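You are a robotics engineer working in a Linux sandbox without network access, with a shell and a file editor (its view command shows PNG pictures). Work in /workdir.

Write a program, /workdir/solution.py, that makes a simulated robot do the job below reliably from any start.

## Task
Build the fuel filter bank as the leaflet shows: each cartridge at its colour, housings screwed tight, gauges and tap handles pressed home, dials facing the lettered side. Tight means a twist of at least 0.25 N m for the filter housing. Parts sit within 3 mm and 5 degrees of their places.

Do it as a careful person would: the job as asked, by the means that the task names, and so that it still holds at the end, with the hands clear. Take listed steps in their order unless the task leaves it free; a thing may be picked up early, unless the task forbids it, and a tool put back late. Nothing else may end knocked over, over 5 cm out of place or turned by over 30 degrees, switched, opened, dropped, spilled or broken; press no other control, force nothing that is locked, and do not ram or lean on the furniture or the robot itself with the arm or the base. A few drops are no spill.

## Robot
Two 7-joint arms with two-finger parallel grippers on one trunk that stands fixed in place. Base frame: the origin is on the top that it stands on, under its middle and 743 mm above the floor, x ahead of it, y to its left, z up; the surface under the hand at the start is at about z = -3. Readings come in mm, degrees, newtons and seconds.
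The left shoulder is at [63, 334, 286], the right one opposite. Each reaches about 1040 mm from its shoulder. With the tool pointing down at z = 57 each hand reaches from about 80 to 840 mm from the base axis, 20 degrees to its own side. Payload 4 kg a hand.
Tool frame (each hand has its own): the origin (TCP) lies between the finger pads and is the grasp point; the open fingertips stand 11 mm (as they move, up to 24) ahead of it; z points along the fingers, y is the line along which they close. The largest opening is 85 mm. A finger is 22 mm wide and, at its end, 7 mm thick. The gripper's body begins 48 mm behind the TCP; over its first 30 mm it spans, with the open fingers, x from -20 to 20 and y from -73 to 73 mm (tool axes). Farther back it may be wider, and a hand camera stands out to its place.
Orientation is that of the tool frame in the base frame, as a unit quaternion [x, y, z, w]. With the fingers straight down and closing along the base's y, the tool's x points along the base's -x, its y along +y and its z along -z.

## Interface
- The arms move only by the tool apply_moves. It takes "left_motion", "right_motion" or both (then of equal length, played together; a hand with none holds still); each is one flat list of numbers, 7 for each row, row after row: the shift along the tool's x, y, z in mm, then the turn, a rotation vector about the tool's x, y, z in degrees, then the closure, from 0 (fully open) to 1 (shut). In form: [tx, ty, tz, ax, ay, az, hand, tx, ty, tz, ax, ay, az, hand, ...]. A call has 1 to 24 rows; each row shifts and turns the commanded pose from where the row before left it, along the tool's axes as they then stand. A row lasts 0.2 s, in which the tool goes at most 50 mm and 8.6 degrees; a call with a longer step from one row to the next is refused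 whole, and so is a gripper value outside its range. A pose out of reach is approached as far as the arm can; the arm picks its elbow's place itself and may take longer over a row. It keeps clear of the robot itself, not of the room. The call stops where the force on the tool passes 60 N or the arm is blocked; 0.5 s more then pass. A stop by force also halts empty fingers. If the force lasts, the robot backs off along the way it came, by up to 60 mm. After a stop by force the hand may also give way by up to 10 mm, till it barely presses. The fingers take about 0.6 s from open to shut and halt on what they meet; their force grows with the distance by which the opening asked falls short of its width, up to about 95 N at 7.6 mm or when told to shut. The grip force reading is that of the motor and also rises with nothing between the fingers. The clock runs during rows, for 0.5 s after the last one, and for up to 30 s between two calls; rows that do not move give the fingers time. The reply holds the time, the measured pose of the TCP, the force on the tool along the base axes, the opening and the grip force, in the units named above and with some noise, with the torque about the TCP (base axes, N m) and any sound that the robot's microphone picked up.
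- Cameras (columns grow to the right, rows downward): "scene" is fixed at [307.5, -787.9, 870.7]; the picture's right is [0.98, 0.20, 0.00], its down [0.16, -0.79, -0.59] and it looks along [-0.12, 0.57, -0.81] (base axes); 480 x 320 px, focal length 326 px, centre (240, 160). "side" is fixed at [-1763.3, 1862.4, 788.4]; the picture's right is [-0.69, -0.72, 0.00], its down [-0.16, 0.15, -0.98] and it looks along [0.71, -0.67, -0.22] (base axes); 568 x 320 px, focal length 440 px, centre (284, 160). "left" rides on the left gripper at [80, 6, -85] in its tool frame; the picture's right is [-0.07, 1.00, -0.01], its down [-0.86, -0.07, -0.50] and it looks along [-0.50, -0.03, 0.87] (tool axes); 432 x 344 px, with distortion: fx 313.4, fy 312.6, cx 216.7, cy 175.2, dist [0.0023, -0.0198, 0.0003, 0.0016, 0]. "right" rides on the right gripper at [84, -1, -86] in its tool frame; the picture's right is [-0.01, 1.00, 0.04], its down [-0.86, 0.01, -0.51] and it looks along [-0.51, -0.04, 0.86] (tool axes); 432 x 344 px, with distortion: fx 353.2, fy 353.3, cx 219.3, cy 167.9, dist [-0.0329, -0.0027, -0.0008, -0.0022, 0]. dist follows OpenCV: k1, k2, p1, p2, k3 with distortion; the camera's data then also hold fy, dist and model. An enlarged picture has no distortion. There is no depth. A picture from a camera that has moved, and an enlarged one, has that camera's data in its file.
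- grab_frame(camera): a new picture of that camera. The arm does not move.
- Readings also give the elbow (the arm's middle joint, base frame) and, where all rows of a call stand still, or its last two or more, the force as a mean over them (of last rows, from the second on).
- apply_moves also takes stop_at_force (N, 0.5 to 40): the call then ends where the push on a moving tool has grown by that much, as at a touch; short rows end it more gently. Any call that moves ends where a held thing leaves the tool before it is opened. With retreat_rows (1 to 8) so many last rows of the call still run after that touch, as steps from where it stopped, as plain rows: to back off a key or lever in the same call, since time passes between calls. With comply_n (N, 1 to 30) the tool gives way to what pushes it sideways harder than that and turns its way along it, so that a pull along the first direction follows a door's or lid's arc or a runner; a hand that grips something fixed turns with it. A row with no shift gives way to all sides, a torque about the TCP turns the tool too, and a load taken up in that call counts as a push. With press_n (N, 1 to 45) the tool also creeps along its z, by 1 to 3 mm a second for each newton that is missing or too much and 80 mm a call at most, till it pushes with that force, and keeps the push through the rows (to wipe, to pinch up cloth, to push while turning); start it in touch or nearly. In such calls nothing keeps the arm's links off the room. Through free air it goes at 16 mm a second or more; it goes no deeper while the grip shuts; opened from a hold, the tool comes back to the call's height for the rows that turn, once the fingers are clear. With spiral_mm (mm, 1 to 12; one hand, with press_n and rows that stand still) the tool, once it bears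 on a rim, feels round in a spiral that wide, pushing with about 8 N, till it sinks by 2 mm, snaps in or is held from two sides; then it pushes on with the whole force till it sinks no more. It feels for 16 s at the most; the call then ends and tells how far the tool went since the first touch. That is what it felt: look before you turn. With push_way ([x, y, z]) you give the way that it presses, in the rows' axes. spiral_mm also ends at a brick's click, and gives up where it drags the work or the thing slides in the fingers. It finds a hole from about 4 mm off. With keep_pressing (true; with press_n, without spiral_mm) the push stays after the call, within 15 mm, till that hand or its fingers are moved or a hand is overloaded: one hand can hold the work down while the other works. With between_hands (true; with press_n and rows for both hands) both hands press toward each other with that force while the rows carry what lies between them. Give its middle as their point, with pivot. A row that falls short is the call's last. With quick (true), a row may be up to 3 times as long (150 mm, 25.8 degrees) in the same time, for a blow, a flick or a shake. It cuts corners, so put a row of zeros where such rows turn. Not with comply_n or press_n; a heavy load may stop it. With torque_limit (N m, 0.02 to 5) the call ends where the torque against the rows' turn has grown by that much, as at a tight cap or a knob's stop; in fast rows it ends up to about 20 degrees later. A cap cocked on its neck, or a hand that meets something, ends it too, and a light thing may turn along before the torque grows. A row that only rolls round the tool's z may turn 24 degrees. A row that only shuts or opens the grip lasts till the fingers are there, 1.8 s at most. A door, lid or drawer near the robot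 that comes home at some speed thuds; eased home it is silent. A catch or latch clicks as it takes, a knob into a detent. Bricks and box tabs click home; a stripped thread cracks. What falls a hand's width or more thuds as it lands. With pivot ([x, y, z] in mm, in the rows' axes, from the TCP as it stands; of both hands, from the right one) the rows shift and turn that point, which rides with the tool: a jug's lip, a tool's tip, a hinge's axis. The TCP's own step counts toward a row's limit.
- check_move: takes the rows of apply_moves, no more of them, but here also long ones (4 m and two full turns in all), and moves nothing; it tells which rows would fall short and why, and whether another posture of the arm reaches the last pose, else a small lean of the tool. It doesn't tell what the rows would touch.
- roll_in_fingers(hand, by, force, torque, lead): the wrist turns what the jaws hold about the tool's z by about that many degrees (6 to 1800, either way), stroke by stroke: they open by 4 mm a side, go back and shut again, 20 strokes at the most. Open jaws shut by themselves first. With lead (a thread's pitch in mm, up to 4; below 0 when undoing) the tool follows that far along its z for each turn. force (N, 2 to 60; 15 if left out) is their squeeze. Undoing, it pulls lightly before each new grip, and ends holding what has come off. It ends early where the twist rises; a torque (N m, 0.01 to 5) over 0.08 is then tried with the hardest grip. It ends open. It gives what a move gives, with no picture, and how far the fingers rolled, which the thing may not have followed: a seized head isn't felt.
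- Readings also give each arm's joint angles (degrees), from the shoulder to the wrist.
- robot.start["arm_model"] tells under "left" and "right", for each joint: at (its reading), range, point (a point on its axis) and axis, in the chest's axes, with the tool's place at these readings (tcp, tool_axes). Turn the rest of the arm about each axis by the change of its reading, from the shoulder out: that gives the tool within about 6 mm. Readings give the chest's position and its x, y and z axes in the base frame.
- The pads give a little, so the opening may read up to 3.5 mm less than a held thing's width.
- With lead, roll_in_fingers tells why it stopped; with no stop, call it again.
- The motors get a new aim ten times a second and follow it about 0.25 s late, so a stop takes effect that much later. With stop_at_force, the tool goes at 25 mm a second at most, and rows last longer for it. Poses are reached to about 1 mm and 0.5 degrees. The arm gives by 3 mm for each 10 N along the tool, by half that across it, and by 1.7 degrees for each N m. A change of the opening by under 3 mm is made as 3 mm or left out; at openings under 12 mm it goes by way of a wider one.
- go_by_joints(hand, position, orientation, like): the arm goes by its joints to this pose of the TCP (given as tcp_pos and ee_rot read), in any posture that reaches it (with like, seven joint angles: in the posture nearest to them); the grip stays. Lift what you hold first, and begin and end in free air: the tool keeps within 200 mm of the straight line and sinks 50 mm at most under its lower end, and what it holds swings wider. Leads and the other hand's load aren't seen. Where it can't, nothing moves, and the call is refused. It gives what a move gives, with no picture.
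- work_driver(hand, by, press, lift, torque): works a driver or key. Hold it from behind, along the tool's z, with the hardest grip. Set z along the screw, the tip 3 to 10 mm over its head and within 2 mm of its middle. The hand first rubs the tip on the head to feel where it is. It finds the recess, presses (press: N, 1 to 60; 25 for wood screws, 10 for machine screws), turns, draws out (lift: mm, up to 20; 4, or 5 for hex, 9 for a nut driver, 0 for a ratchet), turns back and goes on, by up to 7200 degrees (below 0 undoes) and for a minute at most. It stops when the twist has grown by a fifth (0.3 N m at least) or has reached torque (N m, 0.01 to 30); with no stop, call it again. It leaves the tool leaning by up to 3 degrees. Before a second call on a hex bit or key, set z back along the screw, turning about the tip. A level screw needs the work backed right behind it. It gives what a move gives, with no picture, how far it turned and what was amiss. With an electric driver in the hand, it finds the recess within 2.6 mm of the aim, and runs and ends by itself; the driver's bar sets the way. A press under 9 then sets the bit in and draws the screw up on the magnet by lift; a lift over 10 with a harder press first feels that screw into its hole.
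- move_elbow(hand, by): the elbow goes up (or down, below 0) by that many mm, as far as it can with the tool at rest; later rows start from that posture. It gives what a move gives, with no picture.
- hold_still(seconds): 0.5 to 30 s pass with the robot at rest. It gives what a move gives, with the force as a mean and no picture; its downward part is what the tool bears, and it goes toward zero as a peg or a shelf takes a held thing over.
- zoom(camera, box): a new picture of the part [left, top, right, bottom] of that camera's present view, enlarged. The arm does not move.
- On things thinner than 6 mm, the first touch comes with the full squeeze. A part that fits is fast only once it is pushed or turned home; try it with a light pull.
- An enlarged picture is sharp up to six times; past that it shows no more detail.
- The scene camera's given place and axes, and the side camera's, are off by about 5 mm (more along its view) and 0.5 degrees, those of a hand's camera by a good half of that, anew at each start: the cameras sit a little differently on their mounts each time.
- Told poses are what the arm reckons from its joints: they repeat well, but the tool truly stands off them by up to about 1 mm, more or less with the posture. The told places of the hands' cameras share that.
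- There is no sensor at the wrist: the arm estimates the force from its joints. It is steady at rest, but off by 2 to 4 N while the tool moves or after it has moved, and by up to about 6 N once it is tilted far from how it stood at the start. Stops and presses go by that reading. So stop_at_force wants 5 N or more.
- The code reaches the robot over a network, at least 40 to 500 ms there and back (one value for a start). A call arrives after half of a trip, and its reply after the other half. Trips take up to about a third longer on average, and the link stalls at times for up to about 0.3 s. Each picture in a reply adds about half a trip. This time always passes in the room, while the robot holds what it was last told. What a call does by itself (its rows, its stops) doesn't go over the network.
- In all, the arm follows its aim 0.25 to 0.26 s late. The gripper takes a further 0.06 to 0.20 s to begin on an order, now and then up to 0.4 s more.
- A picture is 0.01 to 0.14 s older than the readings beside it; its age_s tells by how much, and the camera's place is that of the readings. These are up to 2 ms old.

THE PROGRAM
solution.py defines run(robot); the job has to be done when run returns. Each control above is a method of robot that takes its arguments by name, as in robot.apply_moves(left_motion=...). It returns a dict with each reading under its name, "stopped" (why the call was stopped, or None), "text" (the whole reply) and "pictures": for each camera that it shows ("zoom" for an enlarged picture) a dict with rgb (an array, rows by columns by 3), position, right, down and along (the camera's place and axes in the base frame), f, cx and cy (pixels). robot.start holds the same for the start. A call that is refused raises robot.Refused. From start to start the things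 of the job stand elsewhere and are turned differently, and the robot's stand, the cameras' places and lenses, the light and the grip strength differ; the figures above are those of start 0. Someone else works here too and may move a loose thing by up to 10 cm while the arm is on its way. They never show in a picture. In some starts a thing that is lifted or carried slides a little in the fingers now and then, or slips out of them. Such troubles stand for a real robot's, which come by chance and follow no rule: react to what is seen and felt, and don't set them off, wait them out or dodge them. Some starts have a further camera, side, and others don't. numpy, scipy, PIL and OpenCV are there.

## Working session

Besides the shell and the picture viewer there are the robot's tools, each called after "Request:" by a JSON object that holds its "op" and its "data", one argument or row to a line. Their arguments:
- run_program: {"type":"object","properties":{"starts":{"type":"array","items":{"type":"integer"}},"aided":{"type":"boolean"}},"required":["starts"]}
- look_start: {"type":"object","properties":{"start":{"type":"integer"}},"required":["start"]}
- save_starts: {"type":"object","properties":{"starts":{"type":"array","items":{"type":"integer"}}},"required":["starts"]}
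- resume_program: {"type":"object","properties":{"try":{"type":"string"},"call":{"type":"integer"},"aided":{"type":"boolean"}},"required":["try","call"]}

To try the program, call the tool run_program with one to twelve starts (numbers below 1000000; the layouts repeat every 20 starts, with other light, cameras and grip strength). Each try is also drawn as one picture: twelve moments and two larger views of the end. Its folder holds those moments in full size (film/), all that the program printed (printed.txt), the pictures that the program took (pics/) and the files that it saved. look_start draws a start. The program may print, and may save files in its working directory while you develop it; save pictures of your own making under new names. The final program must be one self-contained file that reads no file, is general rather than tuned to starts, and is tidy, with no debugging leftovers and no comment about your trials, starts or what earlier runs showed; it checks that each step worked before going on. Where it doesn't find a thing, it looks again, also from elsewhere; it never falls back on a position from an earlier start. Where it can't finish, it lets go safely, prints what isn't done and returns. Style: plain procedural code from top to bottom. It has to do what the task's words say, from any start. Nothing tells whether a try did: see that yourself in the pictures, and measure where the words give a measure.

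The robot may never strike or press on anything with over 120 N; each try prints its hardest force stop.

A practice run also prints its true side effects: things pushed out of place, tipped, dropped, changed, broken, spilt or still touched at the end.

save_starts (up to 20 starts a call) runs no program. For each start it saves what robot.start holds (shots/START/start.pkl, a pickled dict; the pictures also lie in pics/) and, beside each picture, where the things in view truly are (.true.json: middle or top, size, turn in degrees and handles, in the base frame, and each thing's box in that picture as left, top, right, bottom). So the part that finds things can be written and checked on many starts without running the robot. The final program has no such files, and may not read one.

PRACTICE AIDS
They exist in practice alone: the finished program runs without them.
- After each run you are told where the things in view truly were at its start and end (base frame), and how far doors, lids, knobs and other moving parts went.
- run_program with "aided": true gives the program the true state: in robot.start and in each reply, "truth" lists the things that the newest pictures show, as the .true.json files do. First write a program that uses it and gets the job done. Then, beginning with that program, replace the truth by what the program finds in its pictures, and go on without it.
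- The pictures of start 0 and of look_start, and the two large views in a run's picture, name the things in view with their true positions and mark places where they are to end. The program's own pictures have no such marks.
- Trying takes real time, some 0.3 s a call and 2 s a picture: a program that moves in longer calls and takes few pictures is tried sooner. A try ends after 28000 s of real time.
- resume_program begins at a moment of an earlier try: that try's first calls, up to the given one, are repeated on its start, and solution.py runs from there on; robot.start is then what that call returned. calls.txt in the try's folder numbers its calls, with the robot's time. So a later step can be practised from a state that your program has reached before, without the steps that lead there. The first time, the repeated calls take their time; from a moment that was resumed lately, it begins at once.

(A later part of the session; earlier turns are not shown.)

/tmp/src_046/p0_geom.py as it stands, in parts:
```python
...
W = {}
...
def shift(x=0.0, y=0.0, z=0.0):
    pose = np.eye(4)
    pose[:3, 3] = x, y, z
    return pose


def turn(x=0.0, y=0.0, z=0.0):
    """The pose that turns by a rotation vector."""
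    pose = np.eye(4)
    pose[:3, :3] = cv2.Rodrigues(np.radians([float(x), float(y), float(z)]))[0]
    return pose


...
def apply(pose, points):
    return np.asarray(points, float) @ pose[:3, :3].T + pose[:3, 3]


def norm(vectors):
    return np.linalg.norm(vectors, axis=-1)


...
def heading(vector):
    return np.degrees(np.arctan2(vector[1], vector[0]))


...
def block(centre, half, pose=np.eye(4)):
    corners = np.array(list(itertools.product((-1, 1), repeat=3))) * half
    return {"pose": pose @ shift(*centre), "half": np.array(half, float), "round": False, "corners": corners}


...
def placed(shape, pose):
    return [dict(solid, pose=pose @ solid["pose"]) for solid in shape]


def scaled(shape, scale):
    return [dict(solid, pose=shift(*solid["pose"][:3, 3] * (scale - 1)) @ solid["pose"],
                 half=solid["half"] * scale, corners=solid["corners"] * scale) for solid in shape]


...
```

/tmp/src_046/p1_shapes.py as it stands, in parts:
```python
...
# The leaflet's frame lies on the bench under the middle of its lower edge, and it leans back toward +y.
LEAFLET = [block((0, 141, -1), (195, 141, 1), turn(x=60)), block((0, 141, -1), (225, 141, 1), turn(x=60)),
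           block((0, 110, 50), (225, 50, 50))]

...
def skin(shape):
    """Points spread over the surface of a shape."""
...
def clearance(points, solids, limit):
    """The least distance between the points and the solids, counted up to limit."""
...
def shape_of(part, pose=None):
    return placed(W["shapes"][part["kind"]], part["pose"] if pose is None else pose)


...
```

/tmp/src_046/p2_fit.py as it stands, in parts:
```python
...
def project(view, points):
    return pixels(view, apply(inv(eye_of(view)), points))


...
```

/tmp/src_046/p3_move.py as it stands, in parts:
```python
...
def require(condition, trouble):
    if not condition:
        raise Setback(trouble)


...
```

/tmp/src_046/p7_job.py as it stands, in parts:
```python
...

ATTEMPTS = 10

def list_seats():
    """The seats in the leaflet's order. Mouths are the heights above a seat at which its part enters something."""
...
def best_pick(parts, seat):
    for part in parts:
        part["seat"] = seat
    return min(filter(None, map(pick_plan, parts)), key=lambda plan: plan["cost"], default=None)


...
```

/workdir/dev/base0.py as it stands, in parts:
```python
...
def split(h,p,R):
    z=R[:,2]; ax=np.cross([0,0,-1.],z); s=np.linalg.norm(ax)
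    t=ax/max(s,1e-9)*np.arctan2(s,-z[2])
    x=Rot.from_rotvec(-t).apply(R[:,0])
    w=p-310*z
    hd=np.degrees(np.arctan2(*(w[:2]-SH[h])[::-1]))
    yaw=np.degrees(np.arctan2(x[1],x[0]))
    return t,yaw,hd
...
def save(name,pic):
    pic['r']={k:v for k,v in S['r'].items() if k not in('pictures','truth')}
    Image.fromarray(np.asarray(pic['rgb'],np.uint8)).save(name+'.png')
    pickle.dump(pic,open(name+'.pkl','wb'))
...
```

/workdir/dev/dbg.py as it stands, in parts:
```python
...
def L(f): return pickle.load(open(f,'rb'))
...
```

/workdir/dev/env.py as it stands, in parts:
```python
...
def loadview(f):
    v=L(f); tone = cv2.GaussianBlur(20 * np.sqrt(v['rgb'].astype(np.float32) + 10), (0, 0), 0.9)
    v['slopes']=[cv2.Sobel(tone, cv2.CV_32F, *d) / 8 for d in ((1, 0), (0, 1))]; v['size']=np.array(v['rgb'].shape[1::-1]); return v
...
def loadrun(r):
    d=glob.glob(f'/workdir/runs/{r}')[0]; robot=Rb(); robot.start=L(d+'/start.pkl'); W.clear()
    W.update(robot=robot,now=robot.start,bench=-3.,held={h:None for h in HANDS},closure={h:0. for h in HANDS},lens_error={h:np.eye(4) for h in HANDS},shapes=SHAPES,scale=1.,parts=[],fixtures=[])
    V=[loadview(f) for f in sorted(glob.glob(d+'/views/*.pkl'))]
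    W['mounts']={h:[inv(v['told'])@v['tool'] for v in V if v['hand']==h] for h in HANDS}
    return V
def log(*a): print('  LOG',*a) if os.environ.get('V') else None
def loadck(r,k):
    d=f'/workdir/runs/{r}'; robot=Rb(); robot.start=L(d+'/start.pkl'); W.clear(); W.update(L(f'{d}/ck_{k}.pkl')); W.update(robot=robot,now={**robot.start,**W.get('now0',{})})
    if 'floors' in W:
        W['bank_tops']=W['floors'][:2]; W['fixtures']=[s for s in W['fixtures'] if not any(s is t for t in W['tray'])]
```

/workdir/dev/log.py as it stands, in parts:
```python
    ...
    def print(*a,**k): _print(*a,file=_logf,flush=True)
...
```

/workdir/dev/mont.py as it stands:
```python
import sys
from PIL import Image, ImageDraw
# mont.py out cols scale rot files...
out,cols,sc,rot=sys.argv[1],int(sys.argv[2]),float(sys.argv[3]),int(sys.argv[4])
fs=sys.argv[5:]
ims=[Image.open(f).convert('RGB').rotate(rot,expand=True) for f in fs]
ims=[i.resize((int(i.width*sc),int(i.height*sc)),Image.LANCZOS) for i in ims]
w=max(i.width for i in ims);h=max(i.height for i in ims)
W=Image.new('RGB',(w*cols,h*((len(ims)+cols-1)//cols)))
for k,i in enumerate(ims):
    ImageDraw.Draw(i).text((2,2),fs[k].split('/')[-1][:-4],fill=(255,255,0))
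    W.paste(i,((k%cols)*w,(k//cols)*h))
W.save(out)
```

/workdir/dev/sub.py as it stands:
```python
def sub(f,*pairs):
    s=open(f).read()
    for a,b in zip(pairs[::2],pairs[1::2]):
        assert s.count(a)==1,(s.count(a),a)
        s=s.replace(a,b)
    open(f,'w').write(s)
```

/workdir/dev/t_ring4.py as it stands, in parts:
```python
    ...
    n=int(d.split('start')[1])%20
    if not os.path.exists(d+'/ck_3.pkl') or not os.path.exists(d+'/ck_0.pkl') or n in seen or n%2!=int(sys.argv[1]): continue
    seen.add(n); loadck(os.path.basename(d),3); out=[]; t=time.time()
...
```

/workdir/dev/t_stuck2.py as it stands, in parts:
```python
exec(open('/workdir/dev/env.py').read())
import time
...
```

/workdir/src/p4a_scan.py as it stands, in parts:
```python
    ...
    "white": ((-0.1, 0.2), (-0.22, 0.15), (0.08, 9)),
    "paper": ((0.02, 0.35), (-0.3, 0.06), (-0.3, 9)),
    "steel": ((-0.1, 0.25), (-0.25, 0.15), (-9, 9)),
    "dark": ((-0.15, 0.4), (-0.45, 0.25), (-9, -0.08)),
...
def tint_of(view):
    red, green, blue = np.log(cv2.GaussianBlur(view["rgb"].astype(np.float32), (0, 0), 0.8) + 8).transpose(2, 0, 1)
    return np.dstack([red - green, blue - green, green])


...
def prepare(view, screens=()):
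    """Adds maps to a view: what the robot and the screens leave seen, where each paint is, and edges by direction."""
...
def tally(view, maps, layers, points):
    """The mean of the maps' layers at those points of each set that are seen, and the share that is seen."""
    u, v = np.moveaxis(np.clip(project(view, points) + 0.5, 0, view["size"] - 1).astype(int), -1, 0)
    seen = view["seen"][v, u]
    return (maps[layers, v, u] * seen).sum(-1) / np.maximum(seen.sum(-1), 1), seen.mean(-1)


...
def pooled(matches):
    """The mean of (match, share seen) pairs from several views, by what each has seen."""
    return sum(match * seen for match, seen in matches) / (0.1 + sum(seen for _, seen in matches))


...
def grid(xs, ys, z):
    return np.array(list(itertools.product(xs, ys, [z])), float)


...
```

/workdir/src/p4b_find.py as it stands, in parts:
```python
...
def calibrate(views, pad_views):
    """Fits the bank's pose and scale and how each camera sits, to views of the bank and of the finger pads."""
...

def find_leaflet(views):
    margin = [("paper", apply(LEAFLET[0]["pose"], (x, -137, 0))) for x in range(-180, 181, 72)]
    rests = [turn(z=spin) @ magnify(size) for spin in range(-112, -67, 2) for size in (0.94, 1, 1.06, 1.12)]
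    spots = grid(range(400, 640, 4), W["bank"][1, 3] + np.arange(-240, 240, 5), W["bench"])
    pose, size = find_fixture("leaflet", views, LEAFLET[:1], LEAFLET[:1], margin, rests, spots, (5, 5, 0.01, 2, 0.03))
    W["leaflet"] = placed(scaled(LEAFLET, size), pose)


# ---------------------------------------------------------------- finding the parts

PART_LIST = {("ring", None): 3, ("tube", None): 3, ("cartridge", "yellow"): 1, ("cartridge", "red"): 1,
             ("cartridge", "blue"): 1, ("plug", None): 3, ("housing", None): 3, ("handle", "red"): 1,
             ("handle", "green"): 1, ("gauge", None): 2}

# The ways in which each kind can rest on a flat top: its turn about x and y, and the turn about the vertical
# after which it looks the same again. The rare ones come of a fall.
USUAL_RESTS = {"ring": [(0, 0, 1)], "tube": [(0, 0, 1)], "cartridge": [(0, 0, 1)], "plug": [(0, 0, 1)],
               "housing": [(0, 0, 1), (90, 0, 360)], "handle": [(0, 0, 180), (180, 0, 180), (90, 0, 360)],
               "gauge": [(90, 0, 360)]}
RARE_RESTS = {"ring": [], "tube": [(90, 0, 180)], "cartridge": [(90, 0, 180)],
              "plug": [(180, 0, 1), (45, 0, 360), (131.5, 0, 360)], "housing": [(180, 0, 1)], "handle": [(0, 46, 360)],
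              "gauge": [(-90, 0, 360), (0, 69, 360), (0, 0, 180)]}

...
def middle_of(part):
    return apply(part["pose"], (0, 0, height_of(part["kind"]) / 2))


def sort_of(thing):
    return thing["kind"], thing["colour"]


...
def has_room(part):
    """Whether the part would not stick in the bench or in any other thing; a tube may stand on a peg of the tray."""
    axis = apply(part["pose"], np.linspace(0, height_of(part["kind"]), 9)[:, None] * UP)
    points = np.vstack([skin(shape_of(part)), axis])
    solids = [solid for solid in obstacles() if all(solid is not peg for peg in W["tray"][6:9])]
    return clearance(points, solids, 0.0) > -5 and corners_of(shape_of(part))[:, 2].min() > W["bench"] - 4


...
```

View /tmp/a.png

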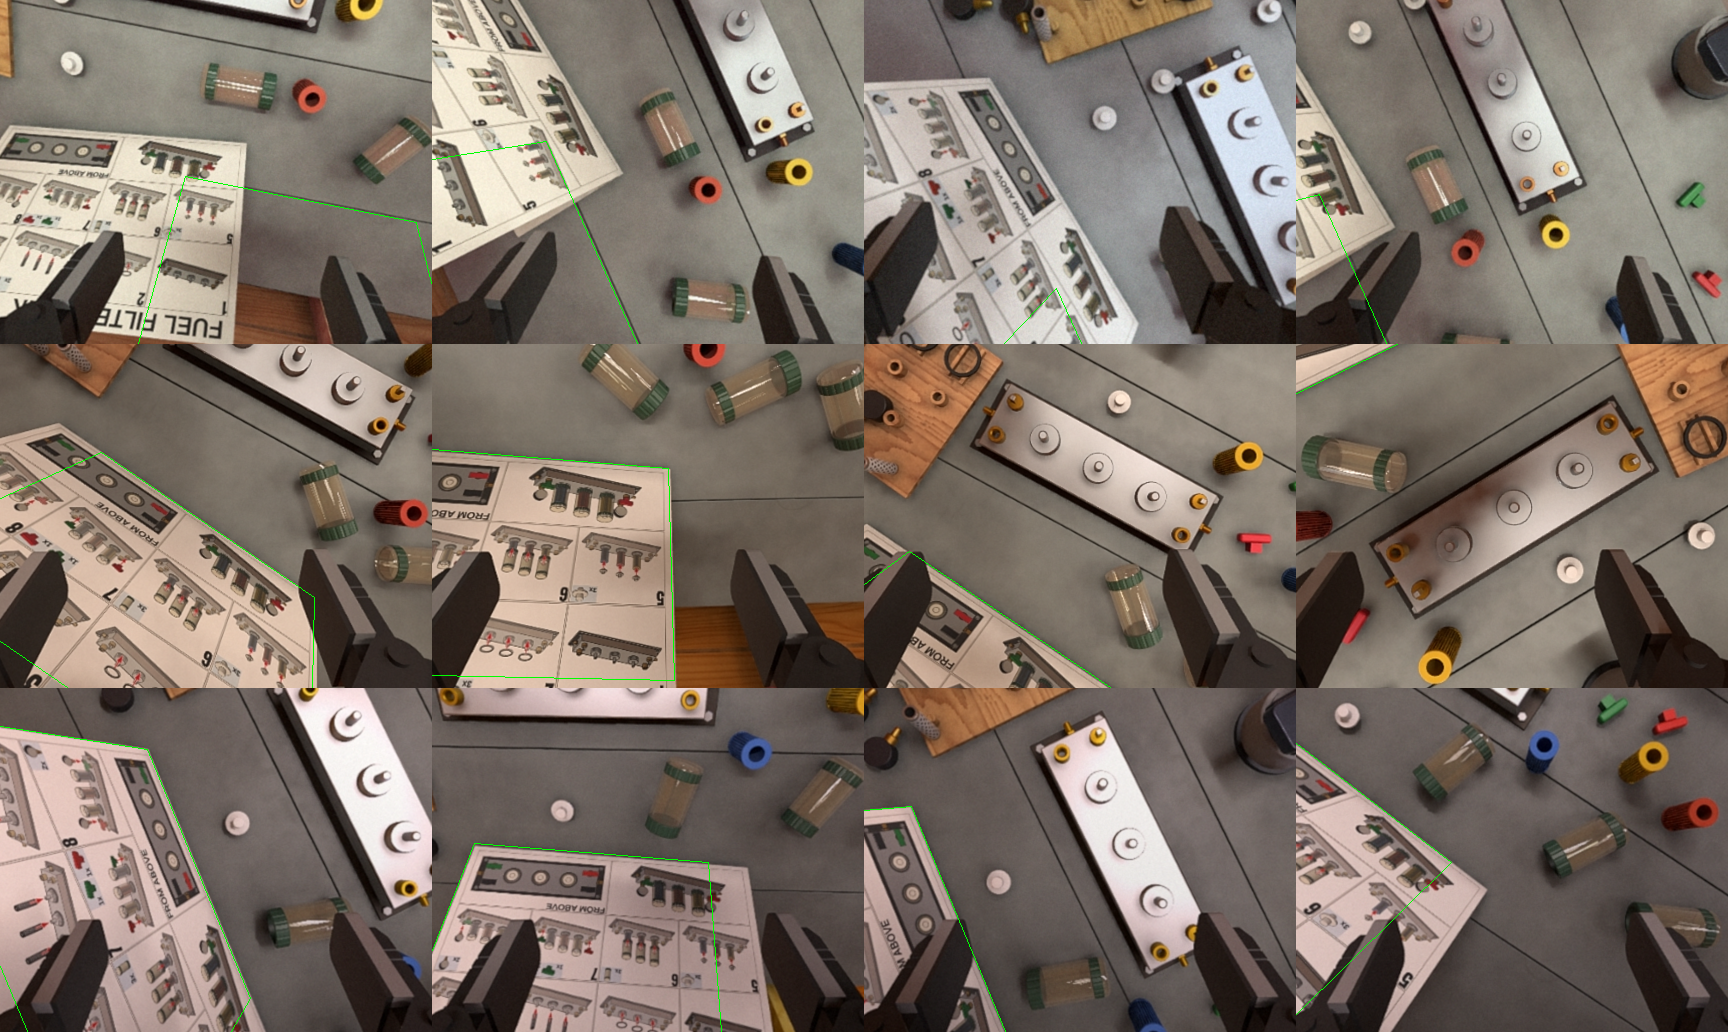

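```bash
cd /workdir && python3 - <<'E'
exec(open('dev/sub.py').read())
s=open('src/p4b_find.py').read()
old=s[s.index('def find_leaflet'):s.index('# ---------------------------------------------------------------- finding the parts')]
new='''def find_leaflet(views):
    """Finds the leaflet by its lower edge, which is the longest line on the bench behind which it gets brighter."""
    lights = [cv2.medianBlur(tint_of(view)[..., 2].copy(), 5)[None] for view in views]
    xs, ys, lines = np.arange(-480, 481, 4), np.arange(-150, 151, 2), []
    for spin in range(-112, -67):
        rest = shift(520, W["bank"][1, 3], W["bench"]) @ turn(z=spin)
        spots = apply(rest, grid(xs, ys, 0)).reshape(len(xs), len(ys), 1, 3)
        maps = [tally(view, light, 0, spots) for view, light in zip(views, lights)]
        rise = pooled([(np.clip(light[:, 4:] - light[:, :-4], 0, 0.25), seen[:, 4:] * seen[:, :-4])
                       for light, seen in maps])
        total = np.cumsum(rise * (spots[:, 2:-2, 0, 0] > 380) - 0.1, axis=0)
        gain = total - np.minimum.accumulate(total)
        last, row = np.unravel_index(np.argmax(gain), gain.shape)
        first = np.argmin(total[:last + 1, row])
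        lines.append((gain.max(), xs[last] - xs[first], rest @ shift((xs[first + 1] + xs[last]) / 2, ys[row + 2])))
    gain, length, pose = max(lines, key=lambda line: line[0])
    log("leaflet", round(gain, 1), length, pose[:3, 3], heading(pose[:3, 0]))
    require(330 < length < 500, "the leaflet is not seen")
    W["leaflet"] = placed(scaled(LEAFLET, length / LEAFLET_WIDTH), pose)


'''
open('src/p4b_find.py','w').write(s.replace(old,new))
sub('src/p1_shapes.py','''LEAFLET = [block((0, 141, -1), (195''','''LEAFLET_WIDTH = 390.0
LEAFLET = [block((0, 141, -1), (195''')
E
cat > dev/t_leaf.py <<'E'
exec(open('/workdir/dev/env.py').read())
from PIL import Image
import sys
os.environ['V']='1'
tiles=[]
for d in sorted(glob.glob('/workdir/runs/'+sys.argv[1])):
    r=d.split('/')[-1]
    if not os.path.exists(d+'/ck_0.pkl'): continue
    loadck(r,0)
    n=int(glob.glob(d+'/fits/*calibrate.png')[0].split('/')[-1][:4])
    V=[loadview(f) for f in sorted(glob.glob(d+'/views/*.pkl')) if 8<int(f[-8:-4])<=n]
    V=[prepare(v) for v in V if v['f']<400]
    t=time.time(); print(r,end=' ')
    try: find_leaflet(V)
    except Setback as e: print('FAILED'); continue
    s=W['leaflet'][0]; h=s['half']*(195/LEAFLET[0]['half'][0],1,1)
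    for side in (-1,1):
        P=apply(s['pose'],(side*h[0],-h[1],0))
        c=[(norm(project(v,P)-(216,130)),i) for i,v in enumerate(V) if v['f']<400]
        v=V[min(c)[1]]; im=v['rgb'].copy()
        im=cv2.resize(im,None,fx=2,fy=2)
        q=project(v,apply(s['pose'],[(side*(h[0]-60),-h[1],0),(side*h[0],-h[1],0),(side*h[0],-h[1]+60,0)]))*2
        cv2.polylines(im,[q.astype(np.int32)],False,(0,255,0),1)
        t=cv2.getRectSubPix(im,(130,130),tuple(map(float,q[1]))); cv2.putText(t,r[-3:],(2,12),0,0.4,(255,255,0)); tiles.append(t)
while len(tiles)%12: tiles.append(tiles[0]*0)
Image.fromarray(np.vstack([np.hstack(tiles[i:i+12]) for i in range(0,len(tiles),12)])).save('/tmp/a.png')
E
time python3 dev/t_leaf.py '04[067]_*'
```

```text
040_start103   LOG leaflet 14.3 404 [ 534.82 -169.19   -7.12] -81.0
040_start106   LOG leaflet 15.3 432 [555.73 329.42  -5.13] -94.0
040_start109   LOG leaflet 14.7 428 [520.67  92.32  -7.11] -98.0
040_start111   LOG leaflet 15.7 444 [ 468.65 -373.35   -6.47] -85.0
040_start116   LOG leaflet 15.1 424 [ 496.75 -107.6    -8.15] -87.0
040_start117   LOG leaflet 15.9 444 [515.26 -57.33  -7.96] -92.0
040_start118   LOG leaflet 14.6 408 [ 516.8  -133.78   -6.69] -89.0
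040_start119   LOG leaflet 15.2 432 [487.5  424.53  -6.08] -93.0
046_start108   LOG leaflet 14.1 400 [519.65 -13.22  -4.8 ] -99.0
046_start110   LOG leaflet 14.9 416 [489.11 178.74  -0.26] -88.0
046_start112   LOG leaflet 14.3 408 [510.87 -24.42  -0.85] -91.0
046_start113   LOG leaflet 15.4 436 [517.91 -28.25  -6.36] -95.0
046_start115   LOG leaflet 15.2 424 [507.66 -71.31  -4.9 ] -88.0
046_start124   LOG leaflet 15.5 440 [512.76  50.36  -8.61] -97.0
046_start126   LOG leaflet 15.1 432 [557.31 330.11  -4.76] -93.0
047_start140   LOG leaflet 13.9 396 [527.22 -54.05  -2.18] -84.0
047_start141   LOG leaflet 14.4 408 [ 535.85 -222.67   -6.09] -89.0
047_start142   LOG leaflet 14.2 400 [ 541.48 -114.09   -8.16] -81.0
047_start143   LOG leaflet 14.3 404 [ 534.72 -168.33   -6.73] -82.0
047_start145   LOG leaflet 15.5 432 [479.59  -8.36  -1.83] -96.00000000000001
047_start147   LOG leaflet 14.2 400 [532.41  35.88   0.15] -87.0
047_start149   LOG leaflet 14.9 424 [520.95  94.73  -7.26] -98.0
047_start151   LOG leaflet 15.5 440 [ 468.82 -376.76   -6.12] -85.0
real	2m12.782s
user	2m12.050s
sys	0m0.349s
```

View /tmp/a.png

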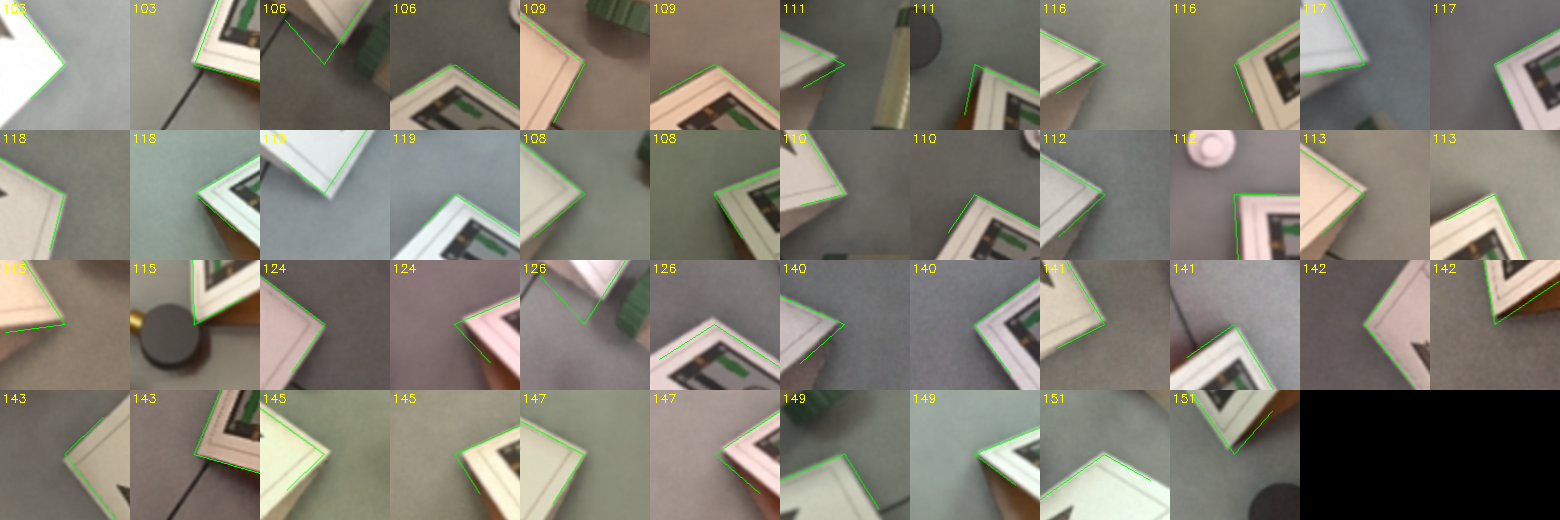

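```bash
cd /workdir && python3 - <<'E'
exec(open('dev/sub.py').read())
sub('src/p4b_find.py',
'''        rise = pooled([(np.clip(light[:, 4:] - light[:, :-4], 0, 0.25), seen[:, 4:] * seen[:, :-4])
                       for light, seen in maps])
        total = np.cumsum(rise * (spots[:, 2:-2, 0, 0] > 380) - 0.1, axis=0)''',
'''        rise = pooled([(np.clip(light[:, 2:] - light[:, :-2], 0, 0.3), seen[:, 2:] * seen[:, :-2])
                       for light, seen in maps])
        total = np.cumsum(rise * (spots[:, 1:-1, 0, 0] > 380) - 0.12, axis=0)''',
'ys[row + 2]','ys[row + 1]',
'''    gain, length, pose = max(lines, key=lambda line: line[0])
    log("leaflet", round(gain, 1),''','''    _, length, pose = max(lines, key=lambda line: line[0])
    log("leaflet", round(_, 1),''')
sub('src/p1_shapes.py','''LEAFLET = [block((0, 141, -1), (195, 141, 1), turn(x=60)), block((0, 141, -1), (225, 141, 1), turn(x=60)),
           block((0, 110, 50), (225, 50, 50))]''','''LEAFLET = [block((0, 141, -10), (199, 141, 10), turn(x=60)), block((0, 110, 50), (199, 50, 50))]''')
sub('src/p4a_scan.py','''    "paper": ((0.02, 0.35), (-0.3, 0.06), (-0.3, 9)),
''','')
sub('dev/t_leaf.py',"s=W['leaflet'][0];","s=dict(W['leaflet'][0]); s['pose']=s['pose']@shift(z=s['half'][2]); pickle.dump(W['leaflet'],open(d+'/leaflet.pkl','wb'));")
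E
grep -n "LEAFLET\|leaflet" src/*.py | cut -c1-150; python3 dev/t_leaf.py '04[067]_*' | cut -c1-40 | paste - - -
```

```text
src/p1_shapes.py:51:# The leaflet's frame lies on the bench under the middle of its lower edge, and it leans back toward +y.
src/p1_shapes.py:52:LEAFLET_WIDTH = 390.0
src/p1_shapes.py:53:LEAFLET = [block((0, 141, -10), (199, 141, 10), turn(x=60)), block((0, 110, 50), (199, 50, 50))]
src/p4b_find.py:1:# ---------------------------------------------------------------- finding the bank, the tray and the leaflet
src/p4b_find.py:119:def find_leaflet(views):
src/p4b_find.py:120:    """Finds the leaflet by its lower edge, which is the longest line on the bench behind which it gets brighter."""
src/p4b_find.py:135:    log("leaflet", round(_, 1), length, pose[:3, 3], heading(pose[:3, 0]))
src/p4b_find.py:136:    require(330 < length < 500, "the leaflet is not seen")
src/p4b_find.py:137:    W["leaflet"] = placed(scaled(LEAFLET, length / LEAFLET_WIDTH), pose)
src/p4c_survey.py:53:    find_leaflet(views)
src/p4c_survey.py:158:    views = [prepare(view, W["leaflet"]) for view in views]
src/p4c_survey.py:213:    """Finds the bank, the tray, the leaflet and the parts, and reads the bank's labels."""
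src/p4c_survey.py:227:        raise Setback("the bank, the tray and the leaflet were not all found")
src/p4c_survey.py:229:    W.update(bank_tops=bank[:2], fixtures=bank + W["leaflet"] + surroundings(middle - 820, middle + 820))
src/p6_hand.py:157:    views = [prepare(look(hand), W["leaflet"]), look(hand, corners_of(shape_of(part)))]
src/p7_job.py:9:    """The seats in the leaflet's order. Mouths are the heights above a seat at which its part enters something."""
040_start103   LOG leaflet 13.6 392 [ 53	040_start106   LOG leaflet 15.2 416 [554	040_start109   LOG leaflet 16.0 424 [520
040_start111   LOG leaflet 16.4 440 [ 46	040_start116   LOG leaflet 14.9 420 [ 49	040_start117   LOG leaflet 14.8 440 [515
040_start118   LOG leaflet 16.2 408 [ 51	040_start119   LOG leaflet 13.0 428 [486	046_start108   LOG leaflet 14.4 396 [519
046_start110   LOG leaflet 15.2 412 [489	046_start112   LOG leaflet 16.1 404 [510	046_start113   LOG leaflet 13.6 432 [517
046_start115   LOG leaflet 17.3 424 [507	046_start124   LOG leaflet 17.2 440 [512	046_start126   LOG leaflet 15.0 416 [554
047_start140   LOG leaflet 15.7 396 [527	047_start141   LOG leaflet 16.6 400 [ 53	047_start142   LOG leaflet 15.9 396 [ 54
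047_start143   LOG leaflet 13.7 404 [ 53	047_start145   LOG leaflet 14.8 436 [479	047_start147   LOG leaflet 14.3 396 [532
047_start149   LOG leaflet 16.5 420 [520	047_start151   LOG leaflet 14.7 436 [ 46	
```

View /tmp/a.png

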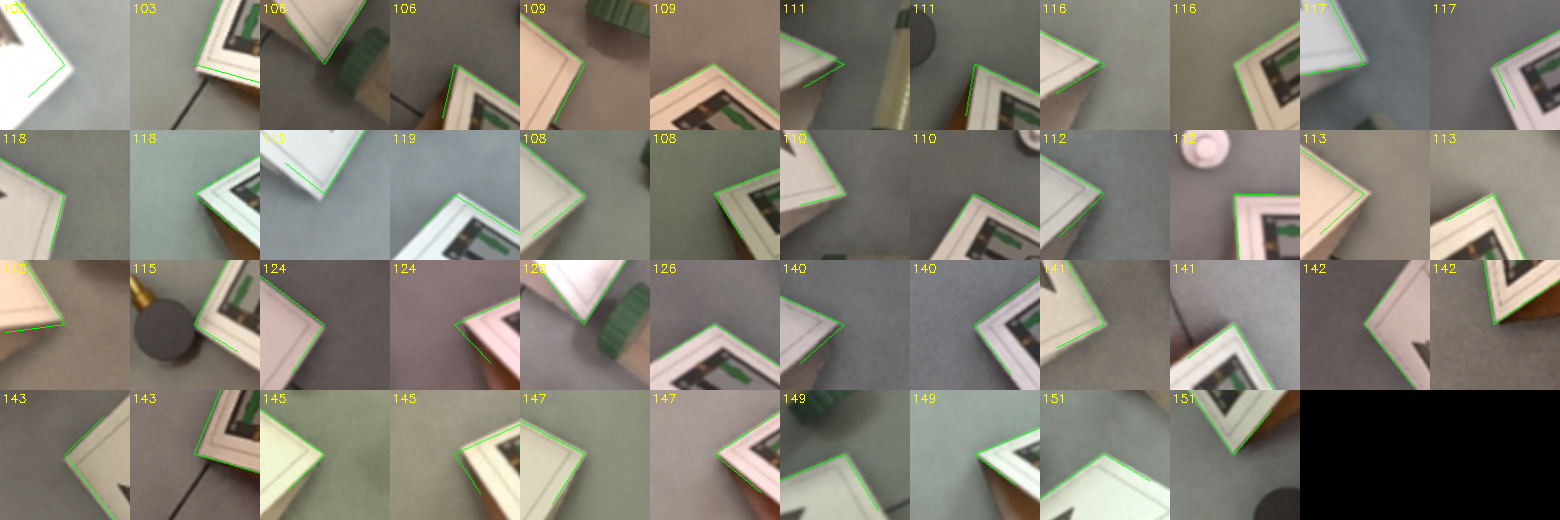

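```bash
cd /workdir && python3 - <<'E'
exec(open('dev/sub.py').read())
sub('src/p4b_find.py','for spin in range(-112, -67):','for spin in np.arange(-110, -70, 0.5):')
E
(python3 dev/t_leaf.py '04[06]_*' > /tmp/l1.txt &  python3 dev/t_leaf.py '047_*' > /tmp/l2.txt; python3 dev/t_leaf.py '033_start54' >> /tmp/l2.txt; wait); cat /tmp/l1.txt /tmp/l2.txt | cut -c10-36 | paste - - - - 
cat > dev/t_near.py <<'E'
exec(open('/workdir/dev/env.py').read())
import sys
for f in sorted(glob.glob('/workdir/runs/*/leaflet.pkl')):
    r=f.split('/')[-2]; loadck(r,0); new=L(f)
    W['fixtures']=[s for s in W['fixtures'] if not any(s is t for t in W['leaflet'])]+new; W['leaflet']=new
    seats=list_seats(); allp=W['parts']
    for p in allp:
        gap=clearance(skin(shape_of(p)),new,100)
        if gap<60:
            W['parts']=[q for q in allp if q is not p]; room=has_room(p); W['parts']=allp
            pl=[best_pick([p],s) for s in [s for s in seats if sort_of(s)==sort_of(p)][:1]+[None]]
            print(r,sort_of(p),np.round(middle_of(p)),'gap',round(gap),room,[q and round(q['cost']) for q in pl],flush=True)
E
timeout 380 python3 dev/t_near.py
```

```text
103   LOG leaflet 16.1 396 	106   LOG leaflet 16.0 432 	109   LOG leaflet 16.0 424 	111   LOG leaflet 16.4 440 
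116   LOG leaflet 14.9 420 	117   LOG leaflet 17.5 444 	118   LOG leaflet 16.2 408 	119   LOG leaflet 15.7 432 
108   LOG leaflet 14.4 396 	110   LOG leaflet 15.6 416 	112   LOG leaflet 16.1 404 	113   LOG leaflet 15.4 432 
115   LOG leaflet 17.3 424 	124   LOG leaflet 17.7 436 	126   LOG leaflet 15.8 416 	140   LOG leaflet 15.7 396 
141   LOG leaflet 16.6 400 	142   LOG leaflet 15.9 396 	143   LOG leaflet 13.7 404 	145   LOG leaflet 16.6 440 
147   LOG leaflet 14.3 396 	149   LOG leaflet 16.5 420 	151   LOG leaflet 14.7 436 	54   LOG leaflet 16.4 396 [
040_start106 ('plug', None) [472. 146.   8.] gap 60 True [9, 0]
040_start106 ('housing', None) [494. 520.  19.] gap 23 True [None, 85]
040_start109 ('housing', None) [467. 301.  16.] gap 31 True [99, 85]
040_start111 ('cartridge', 'yellow') [ 398. -213.   28.] gap 39 True [9, 0]
040_start111 ('gauge', None) [ 491. -654.    4.] gap 28 True [122, 97]
040_start111 ('housing', None) [439. -92.  18.] gap 35 True [115, 100]
040_start116 ('plug', None) [ 428. -173.    5.] gap 56 True [10, 0]
040_start117 ('housing', None) [443.  57.  17.] gap 22 True [104, 85]
040_start117 ('housing', None) [574. 229.  17.] gap 30 True [125, 120]
046_start108 ('plug', None) [445. -40.   9.] gap 54 True [9, 0]
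046_start108 ('gauge', None) [ 512. -308.    5.] gap 58 True [119, 85]
046_start108 ('housing', None) [489. 258.  20.] gap 49 True [116, 100]
046_start110 ('plug', None) [428.  -7.  13.] gap 57 True [10, 0]
046_start110 ('housing', None) [486. 470.  25.] gap 30 True [114, 85]
046_start110 ('housing', None) [395. 216.  24.] gap 43 True [98, 85]
046_start112 ('plug', None) [ 467. -246.   12.] gap 30 True [10, 0]
046_start115 ('housing', None) [590. 249.  22.] gap 53 True [100, 85]
046_start115 ('gauge', None) [ 486. -291.    6.] gap 1 True [158, 106]
046_start115 ('housing', None) [410.  84.  21.] gap 41 True [100, 85]
046_start124 ('plug', None) [430. -14.   5.] gap 59 True [9, 0]
046_start124 ('gauge', None) [ 473. -250.    1.] gap 57 True [118, 93]
046_start124 ('housing', None) [414. 147.  16.] gap 57 True [97, 85]
046_start126 ('plug', None) [471. 147.   9.] gap 58 True [9, 0]
046_start126 ('housing', None) [494. 521.  20.] gap 21 True [None, 85]
047_start140 ('housing', None) [557. 261.  21.] gap 56 True [101, 85]
047_start145 ('housing', None) [417. 132.  21.] gap 41 True [101, 85]
047_start147 ('housing', None) [418. 129.  26.] gap 54 True [97, 85]
047_start149 ('housing', None) [467. 302.  16.] gap 31 True [99, 85]
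047_start151 ('cartridge', 'yellow') [ 399. -214.   28.] gap 38 True [9, 0]
047_start151 ('gauge', None) [ 491. -656.    3.] gap 28 True [125, 101]
047_start151 ('housing', None) [439. -93.  19.] gap 39 True [114, 104]
```

```bash
cd /workdir && grep -A90 "DROP ring" runs/047_start149/log.txt | grep -v "^   #" | grep -v still | cut -c1-200 | head -20; echo; grep -A190 "DROP plug" runs/047_start141/log.txt | grep -E -v "^   #.*  $|still" | cut -c1-220 | head -30
```

```text
Look: DROP ring [ 261. -265.  109.]
Setback with a ring: dropped.
  LOG tray [0.59 0.59 0.59 0.59 0.45 0.36] [array([ 313., -331.]), array([ 313., -331.]), array([ 313., -331.]), array([ 313., -331.]), array([ 313., -333.]), array([ 310., -332.])]
  LOG tray scale 0.9957532713118341 [ 312.58 -330.78    1.48] -103.30048335380529
  LOG candidate ('ring', None) [ 259. -271.   11.] 0.9
  LOG confirm ring [ 234. -314.   11.] [0.83, 0.73, 0.73, 0.78, 0.74, 0.76] [-1.1 -0.3  0.2] [-0. -0. -0.]
  LOG ring depth [ 0.3 -0.4 -2.2]
  FIT in hand [-1.74  0.09 -0.4   0.23  0.14 -0.07  0.    0.    0.  ] [0.85]
  FIT in hand [-0.06  0.01 -0.01 -0.12 -0.15 -0.02  0.    0.    0.  ] [0.95]
  FIT seat [ 0.04 -0.43  0.01] [0.9]
  LOG lowered ring [ 0.2 -0.5 27.3]
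  LOG clings 0.07 [0.2 0.9 0.6]
  LOG on seat ring [ 0.4 -0.2  0.4] [-0.  0.] 1.0
SEAT 1 ('ring', None) wall 1049
CHECKPOINT 1 call 171
  LOG confirm ring [ 259. -271.   11.] [0.53, 0.76, 0.75, 0.78, 0.75, 0.8] [-0.4  0.1 -5.4] [ -3. -23.  -1.]
Setback with a ring: a part lies otherwise than it seemed.
  LOG confirm ring [ 213. -381.   11.] [0.96] [-0.6 -0.8  0.3] [-0.  0.  0.]
  LOG ring depth [-0.2 -0.  -1.2]
  FIT in hand [-3.1  -0.19 -1.21 -1.76 -0.36  0.12  0.    0.    0.  ] [0.94]

Look: DROP plug [ 353. -315.   93.]
   #593 t1006.0 apply r  p[353.0, -314.9, 134.8] F[1.3, 0.5, 0.1] M[-0.1, 0.43, 0.17] w26.4 g0.0  heard: thud
Setback with a plug: dropped.
  LOG candidate ('plug', None) [ 336. -319.    7.] 0.82
  LOG confirm plug [ 429. -295.    7.] [0.72, 0.5, 0.78, 0.78, 0.78, 0.79, 0.78, 0.6, 0.59, 0.59, 0.59] [ 0.2  0.1 -0.9] [-2.  0. -0.]
  FIT in hand [-0.45 -0.01 -0.18  0.07 -0.01 -0.01  0.    0.    0.  ] [0.84]
  FIT in hand [-0.11 -0.01  0.24  0.05 -0.54  0.    0.    0.    0.  ] [0.83]
  FIT seat [ 0.08 -0.2  -0.06] [0.82]
  FIT seat [ 0.09  0.04 -0.01] [1.]
  LOG lowered plug [1.4 1.3 4.6]
  LOG pushed plug [ 1.7  2.5 -2.8]
  LOG on seat plug [ 0.5  0.2 -0.8] [-0.02 -0.  ] 0.91
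   #646 t1082.0 apply r {'stop_at_force': 8} p[296.4, -37.2, 150.8] F[1.7, -1.1, -1.0] M[0.17, 0.39, 0.16] w0.0 g32.2 STOP stopped in row 9 (right hand): the force on the tool changed by as much as was asked; the command
  LOG touched plug [ 0.2  0.3 -0.6]
  LOG felt plug [ 2.4  3.3 -0.9]
SEAT 10 ('plug', None) wall 1961
CHECKPOINT 10 call 650
  LOG confirm plug [ 160. -310.    7.] [0.81, 0.35, 0.51, 0.46, 0.78, 0.77, 0.55] [0.7 0.4 0.3] [-0.  0. -0.]
  FIT in hand [ 0.53  0.07  0.01 -0.05 -0.22 -0.01  0.    0.    0.  ] [0.92]
  FIT in hand [-0.1   0.01  0.09  0.2  -0.64 -0.06  0.    0.    0.  ] [0.89]
  FIT seat [0.47 0.05 0.1 ] [0.85]
  FIT seat [-0.07 -0.09  0.  ] [1.]
  LOG lowered plug [ 0.4 -0.9  6.9]
  LOG pushed plug [ 2.3 -2.1 -2.2]
  LOG on seat plug [ 0.2 -0.  -0.8] [-0.01  0.01] 0.75
   #688 t1147.2 apply l {'stop_at_force': 8} p[288.2, -117.5, 151.1] F[-1.6, -0.5, 1.7] M[0.17, -0.21, -0.02] w0.0 g28.4 STOP stopped in row 9 (left hand): the force on the tool changed by as much as was asked; the comma
  LOG touched plug [ 0.1 -0.6 -0.3]
  LOG felt plug [ 0.7 -3.8 -0.9]
SEAT 11 ('plug', None) wall 2063
CHECKPOINT 11 call 692
```

```bash
cd /workdir && awk '/SEAT 2 /,/SEAT 3 /' runs/047_start149/log.txt | grep -E "confirm|Setback|depth" | cut -c1-200; echo; awk '/SEAT 11 /,/SEAT 12 /' runs/047_start141/log.txt | grep -E "confirm|Setback|candidate|left the tool|in hand" | cut -c1-190; n=$(awk '/SEAT 11 /{getline; print $4}' runs/047_start141/log.txt); python3 dev/mont.py /tmp/a.png 5 0.8 0 $(ls runs/047_start149/fits/*confirm.png | awk -F/ '{n=substr($NF,1,4)+0; if(n>172&&n<250)print}' | head -5) $(ls runs/047_start141/fits/*confirm.png | awk -F/ -v a=$n '{n=substr($NF,1,4)+0; if(n>a)print}' | head -5)
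```

```text
  LOG confirm ring [ 258. -270.    6.] [0.51, 0.51, 0.48, 0.69, 0.68, 0.64, 0.81, 0.7] [ 0.3 -0.2  1.7] [10. 29.  2.]
Setback with a ring: a part lies otherwise than it seemed.
  LOG confirm ring [ 259. -271.    7.] [0.79, 0.76, 0.78, 0.71, 0.72, 0.8, 0.69, 0.8] [-0.6  0.1 -0.3] [-11. -16.  -1.]
Setback with a ring: a part lies otherwise than it seemed.
  LOG confirm ring [ 258. -271.    7.] [0.67, 0.72, 0.71, 0.7, 0.68, 0.7, 0.79, 0.71, 0.17, 0.17, 0.16, 0.19] [ 0.7 -0.   0.2] [10. 15.  1.]
Setback with a ring: a part lies otherwise than it seemed.
  LOG confirm ring [ 259. -271.    7.] [0.84, 0.85, 0.84] [-0.3 -0.2 -0.5] [-0.  0. -8.]
  LOG ring depth [-0.   0.2 -3.2]

  LOG confirm plug [ 336. -319.    7.] [0.82, 0.43, 0.81, 0.8, 0.74, 0.74, 0.74, 0.74, 0.75] [ 0.2 -0.   0.5] [-0.  0. -3.]
  FIT in hand [ 0.2   0.05  1.04  0.36 -0.06 -0.14  0.    0.    0.  ] [0.89]
   #708 t1177.0 go_by l  p[152.0, 7.1, 397.4] F[-2.5, -1.9, -0.4] M[0.17, -0.34, -0.21] w9.6 g0.0 STOP stopped (left hand): the held thing left the tool; the commanded pose is now the measur
Setback with a plug: the left arm was stopped (stopped (left hand): the held thing left the tool; the commanded pose is now the measured one).
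  LOG candidate ('plug', None) [195. -48.   7.] 0.84
  LOG confirm plug [195. -48.   7.] [0.58, 0.87] [-0.1  0.4 -0.6] [175.  41.  -0.]
Setback with a plug: a part lies otherwise than it seemed.
  LOG confirm plug [195. -47.   7.] [0.93] [ 0.2  0.  -0.2] [ 0. -0.  0.]
  FIT in hand [-1.    0.04  1.15 -0.04 -0.77  0.    0.    0.    0.  ] [0.75]
  FIT in hand [ 0.05  0.03  0.    0.   -0.21 -0.    0.    0.    0.  ] [0.83]
  FIT in hand [ 0.52  0.11 -0.4   0.09 -0.58  0.02  0.    0.    0.  ] [0.71]
   #761 t1300.2 go_by l  p[220.4, -47.7, 396.0] F[-0.2, -0.9, 0.0] M[0.3, -0.08, 0.05] w10.5 g0.0 STOP stopped (left hand): the held thing left the tool; the commanded pose is now the measur
Setback with a plug: the left arm was stopped (stopped (left hand): the held thing left the tool; the commanded pose is now the measured one).
  LOG candidate ('plug', None) [209. -24.   7.] 0.8
  LOG confirm plug [209. -24.   7.] [0.73, 0.5, 0.69, 0.79, 0.73, 0.79, 0.73, 0.74, 0.79, 0.6, 0.63, 0.62, 0.62] [ 0.7  0.1 -0.3] [ 7. -9. -1.]
Setback with a plug: a part lies otherwise than it seemed.
  LOG confirm plug [210. -24.   6.] [0.73, 0.51, 0.75, 0.68, 0.64, 0.62, 0.66, 0.64, 0.67, 0.6, 0.61, 0.61, 0.62] [ 0.3 -0.   0. ] [ 0. -0. -0.]
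  FIT in hand [-0.27  0.03 -0.37  0.17 -1.96 -0.06  0.    0.    0.  ] [0.85]
  FIT in hand [ 0.06  0.03 -0.34  0.01 -0.3  -0.01  0.    0.    0.  ] [0.89]
```

View /tmp/a.png

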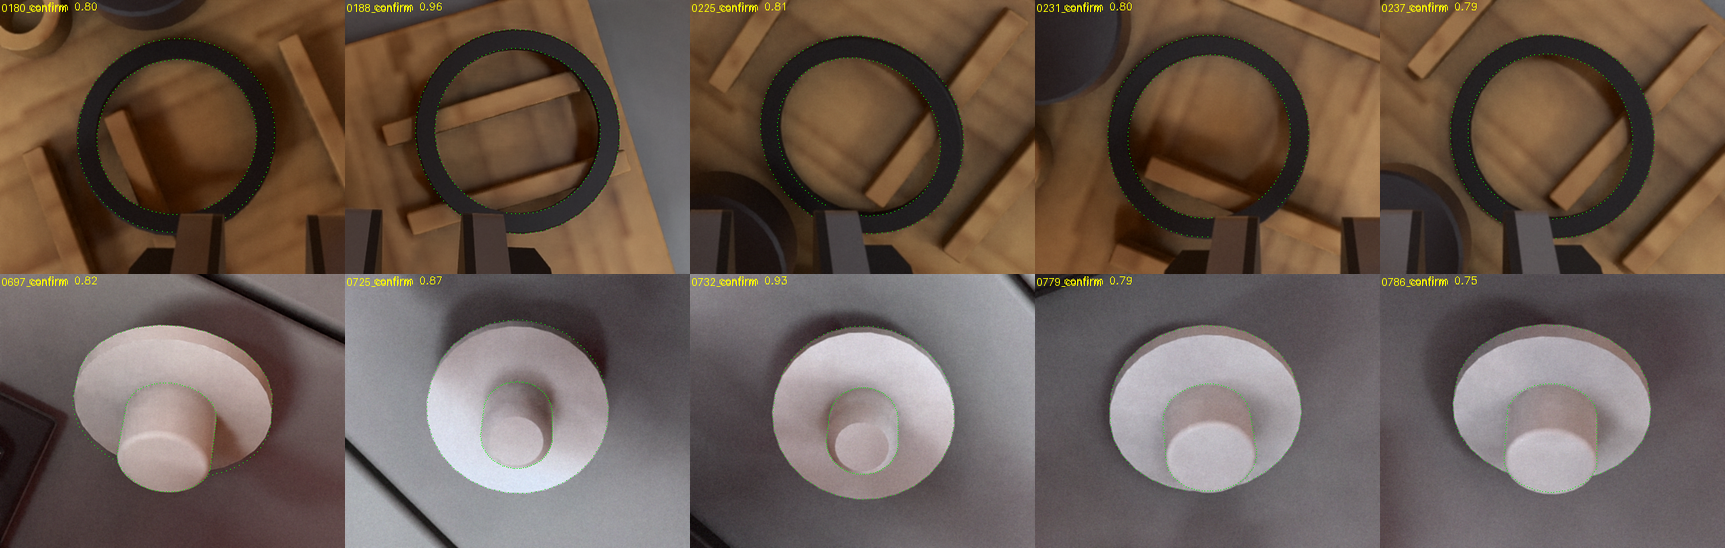

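```bash
cd /workdir && python3 - <<'E'
exec(open('dev/sub.py').read())
sub('src/p7_job.py','ATTEMPTS = 10','ATTEMPTS = 15')
E
python3 dev/final.py && python3 -m pyflakes solution.py 2>&1 | head; cp solution.py /tmp/solution_048.py
```

```text
2242 lines
python3.13: No module named pyflakes
```

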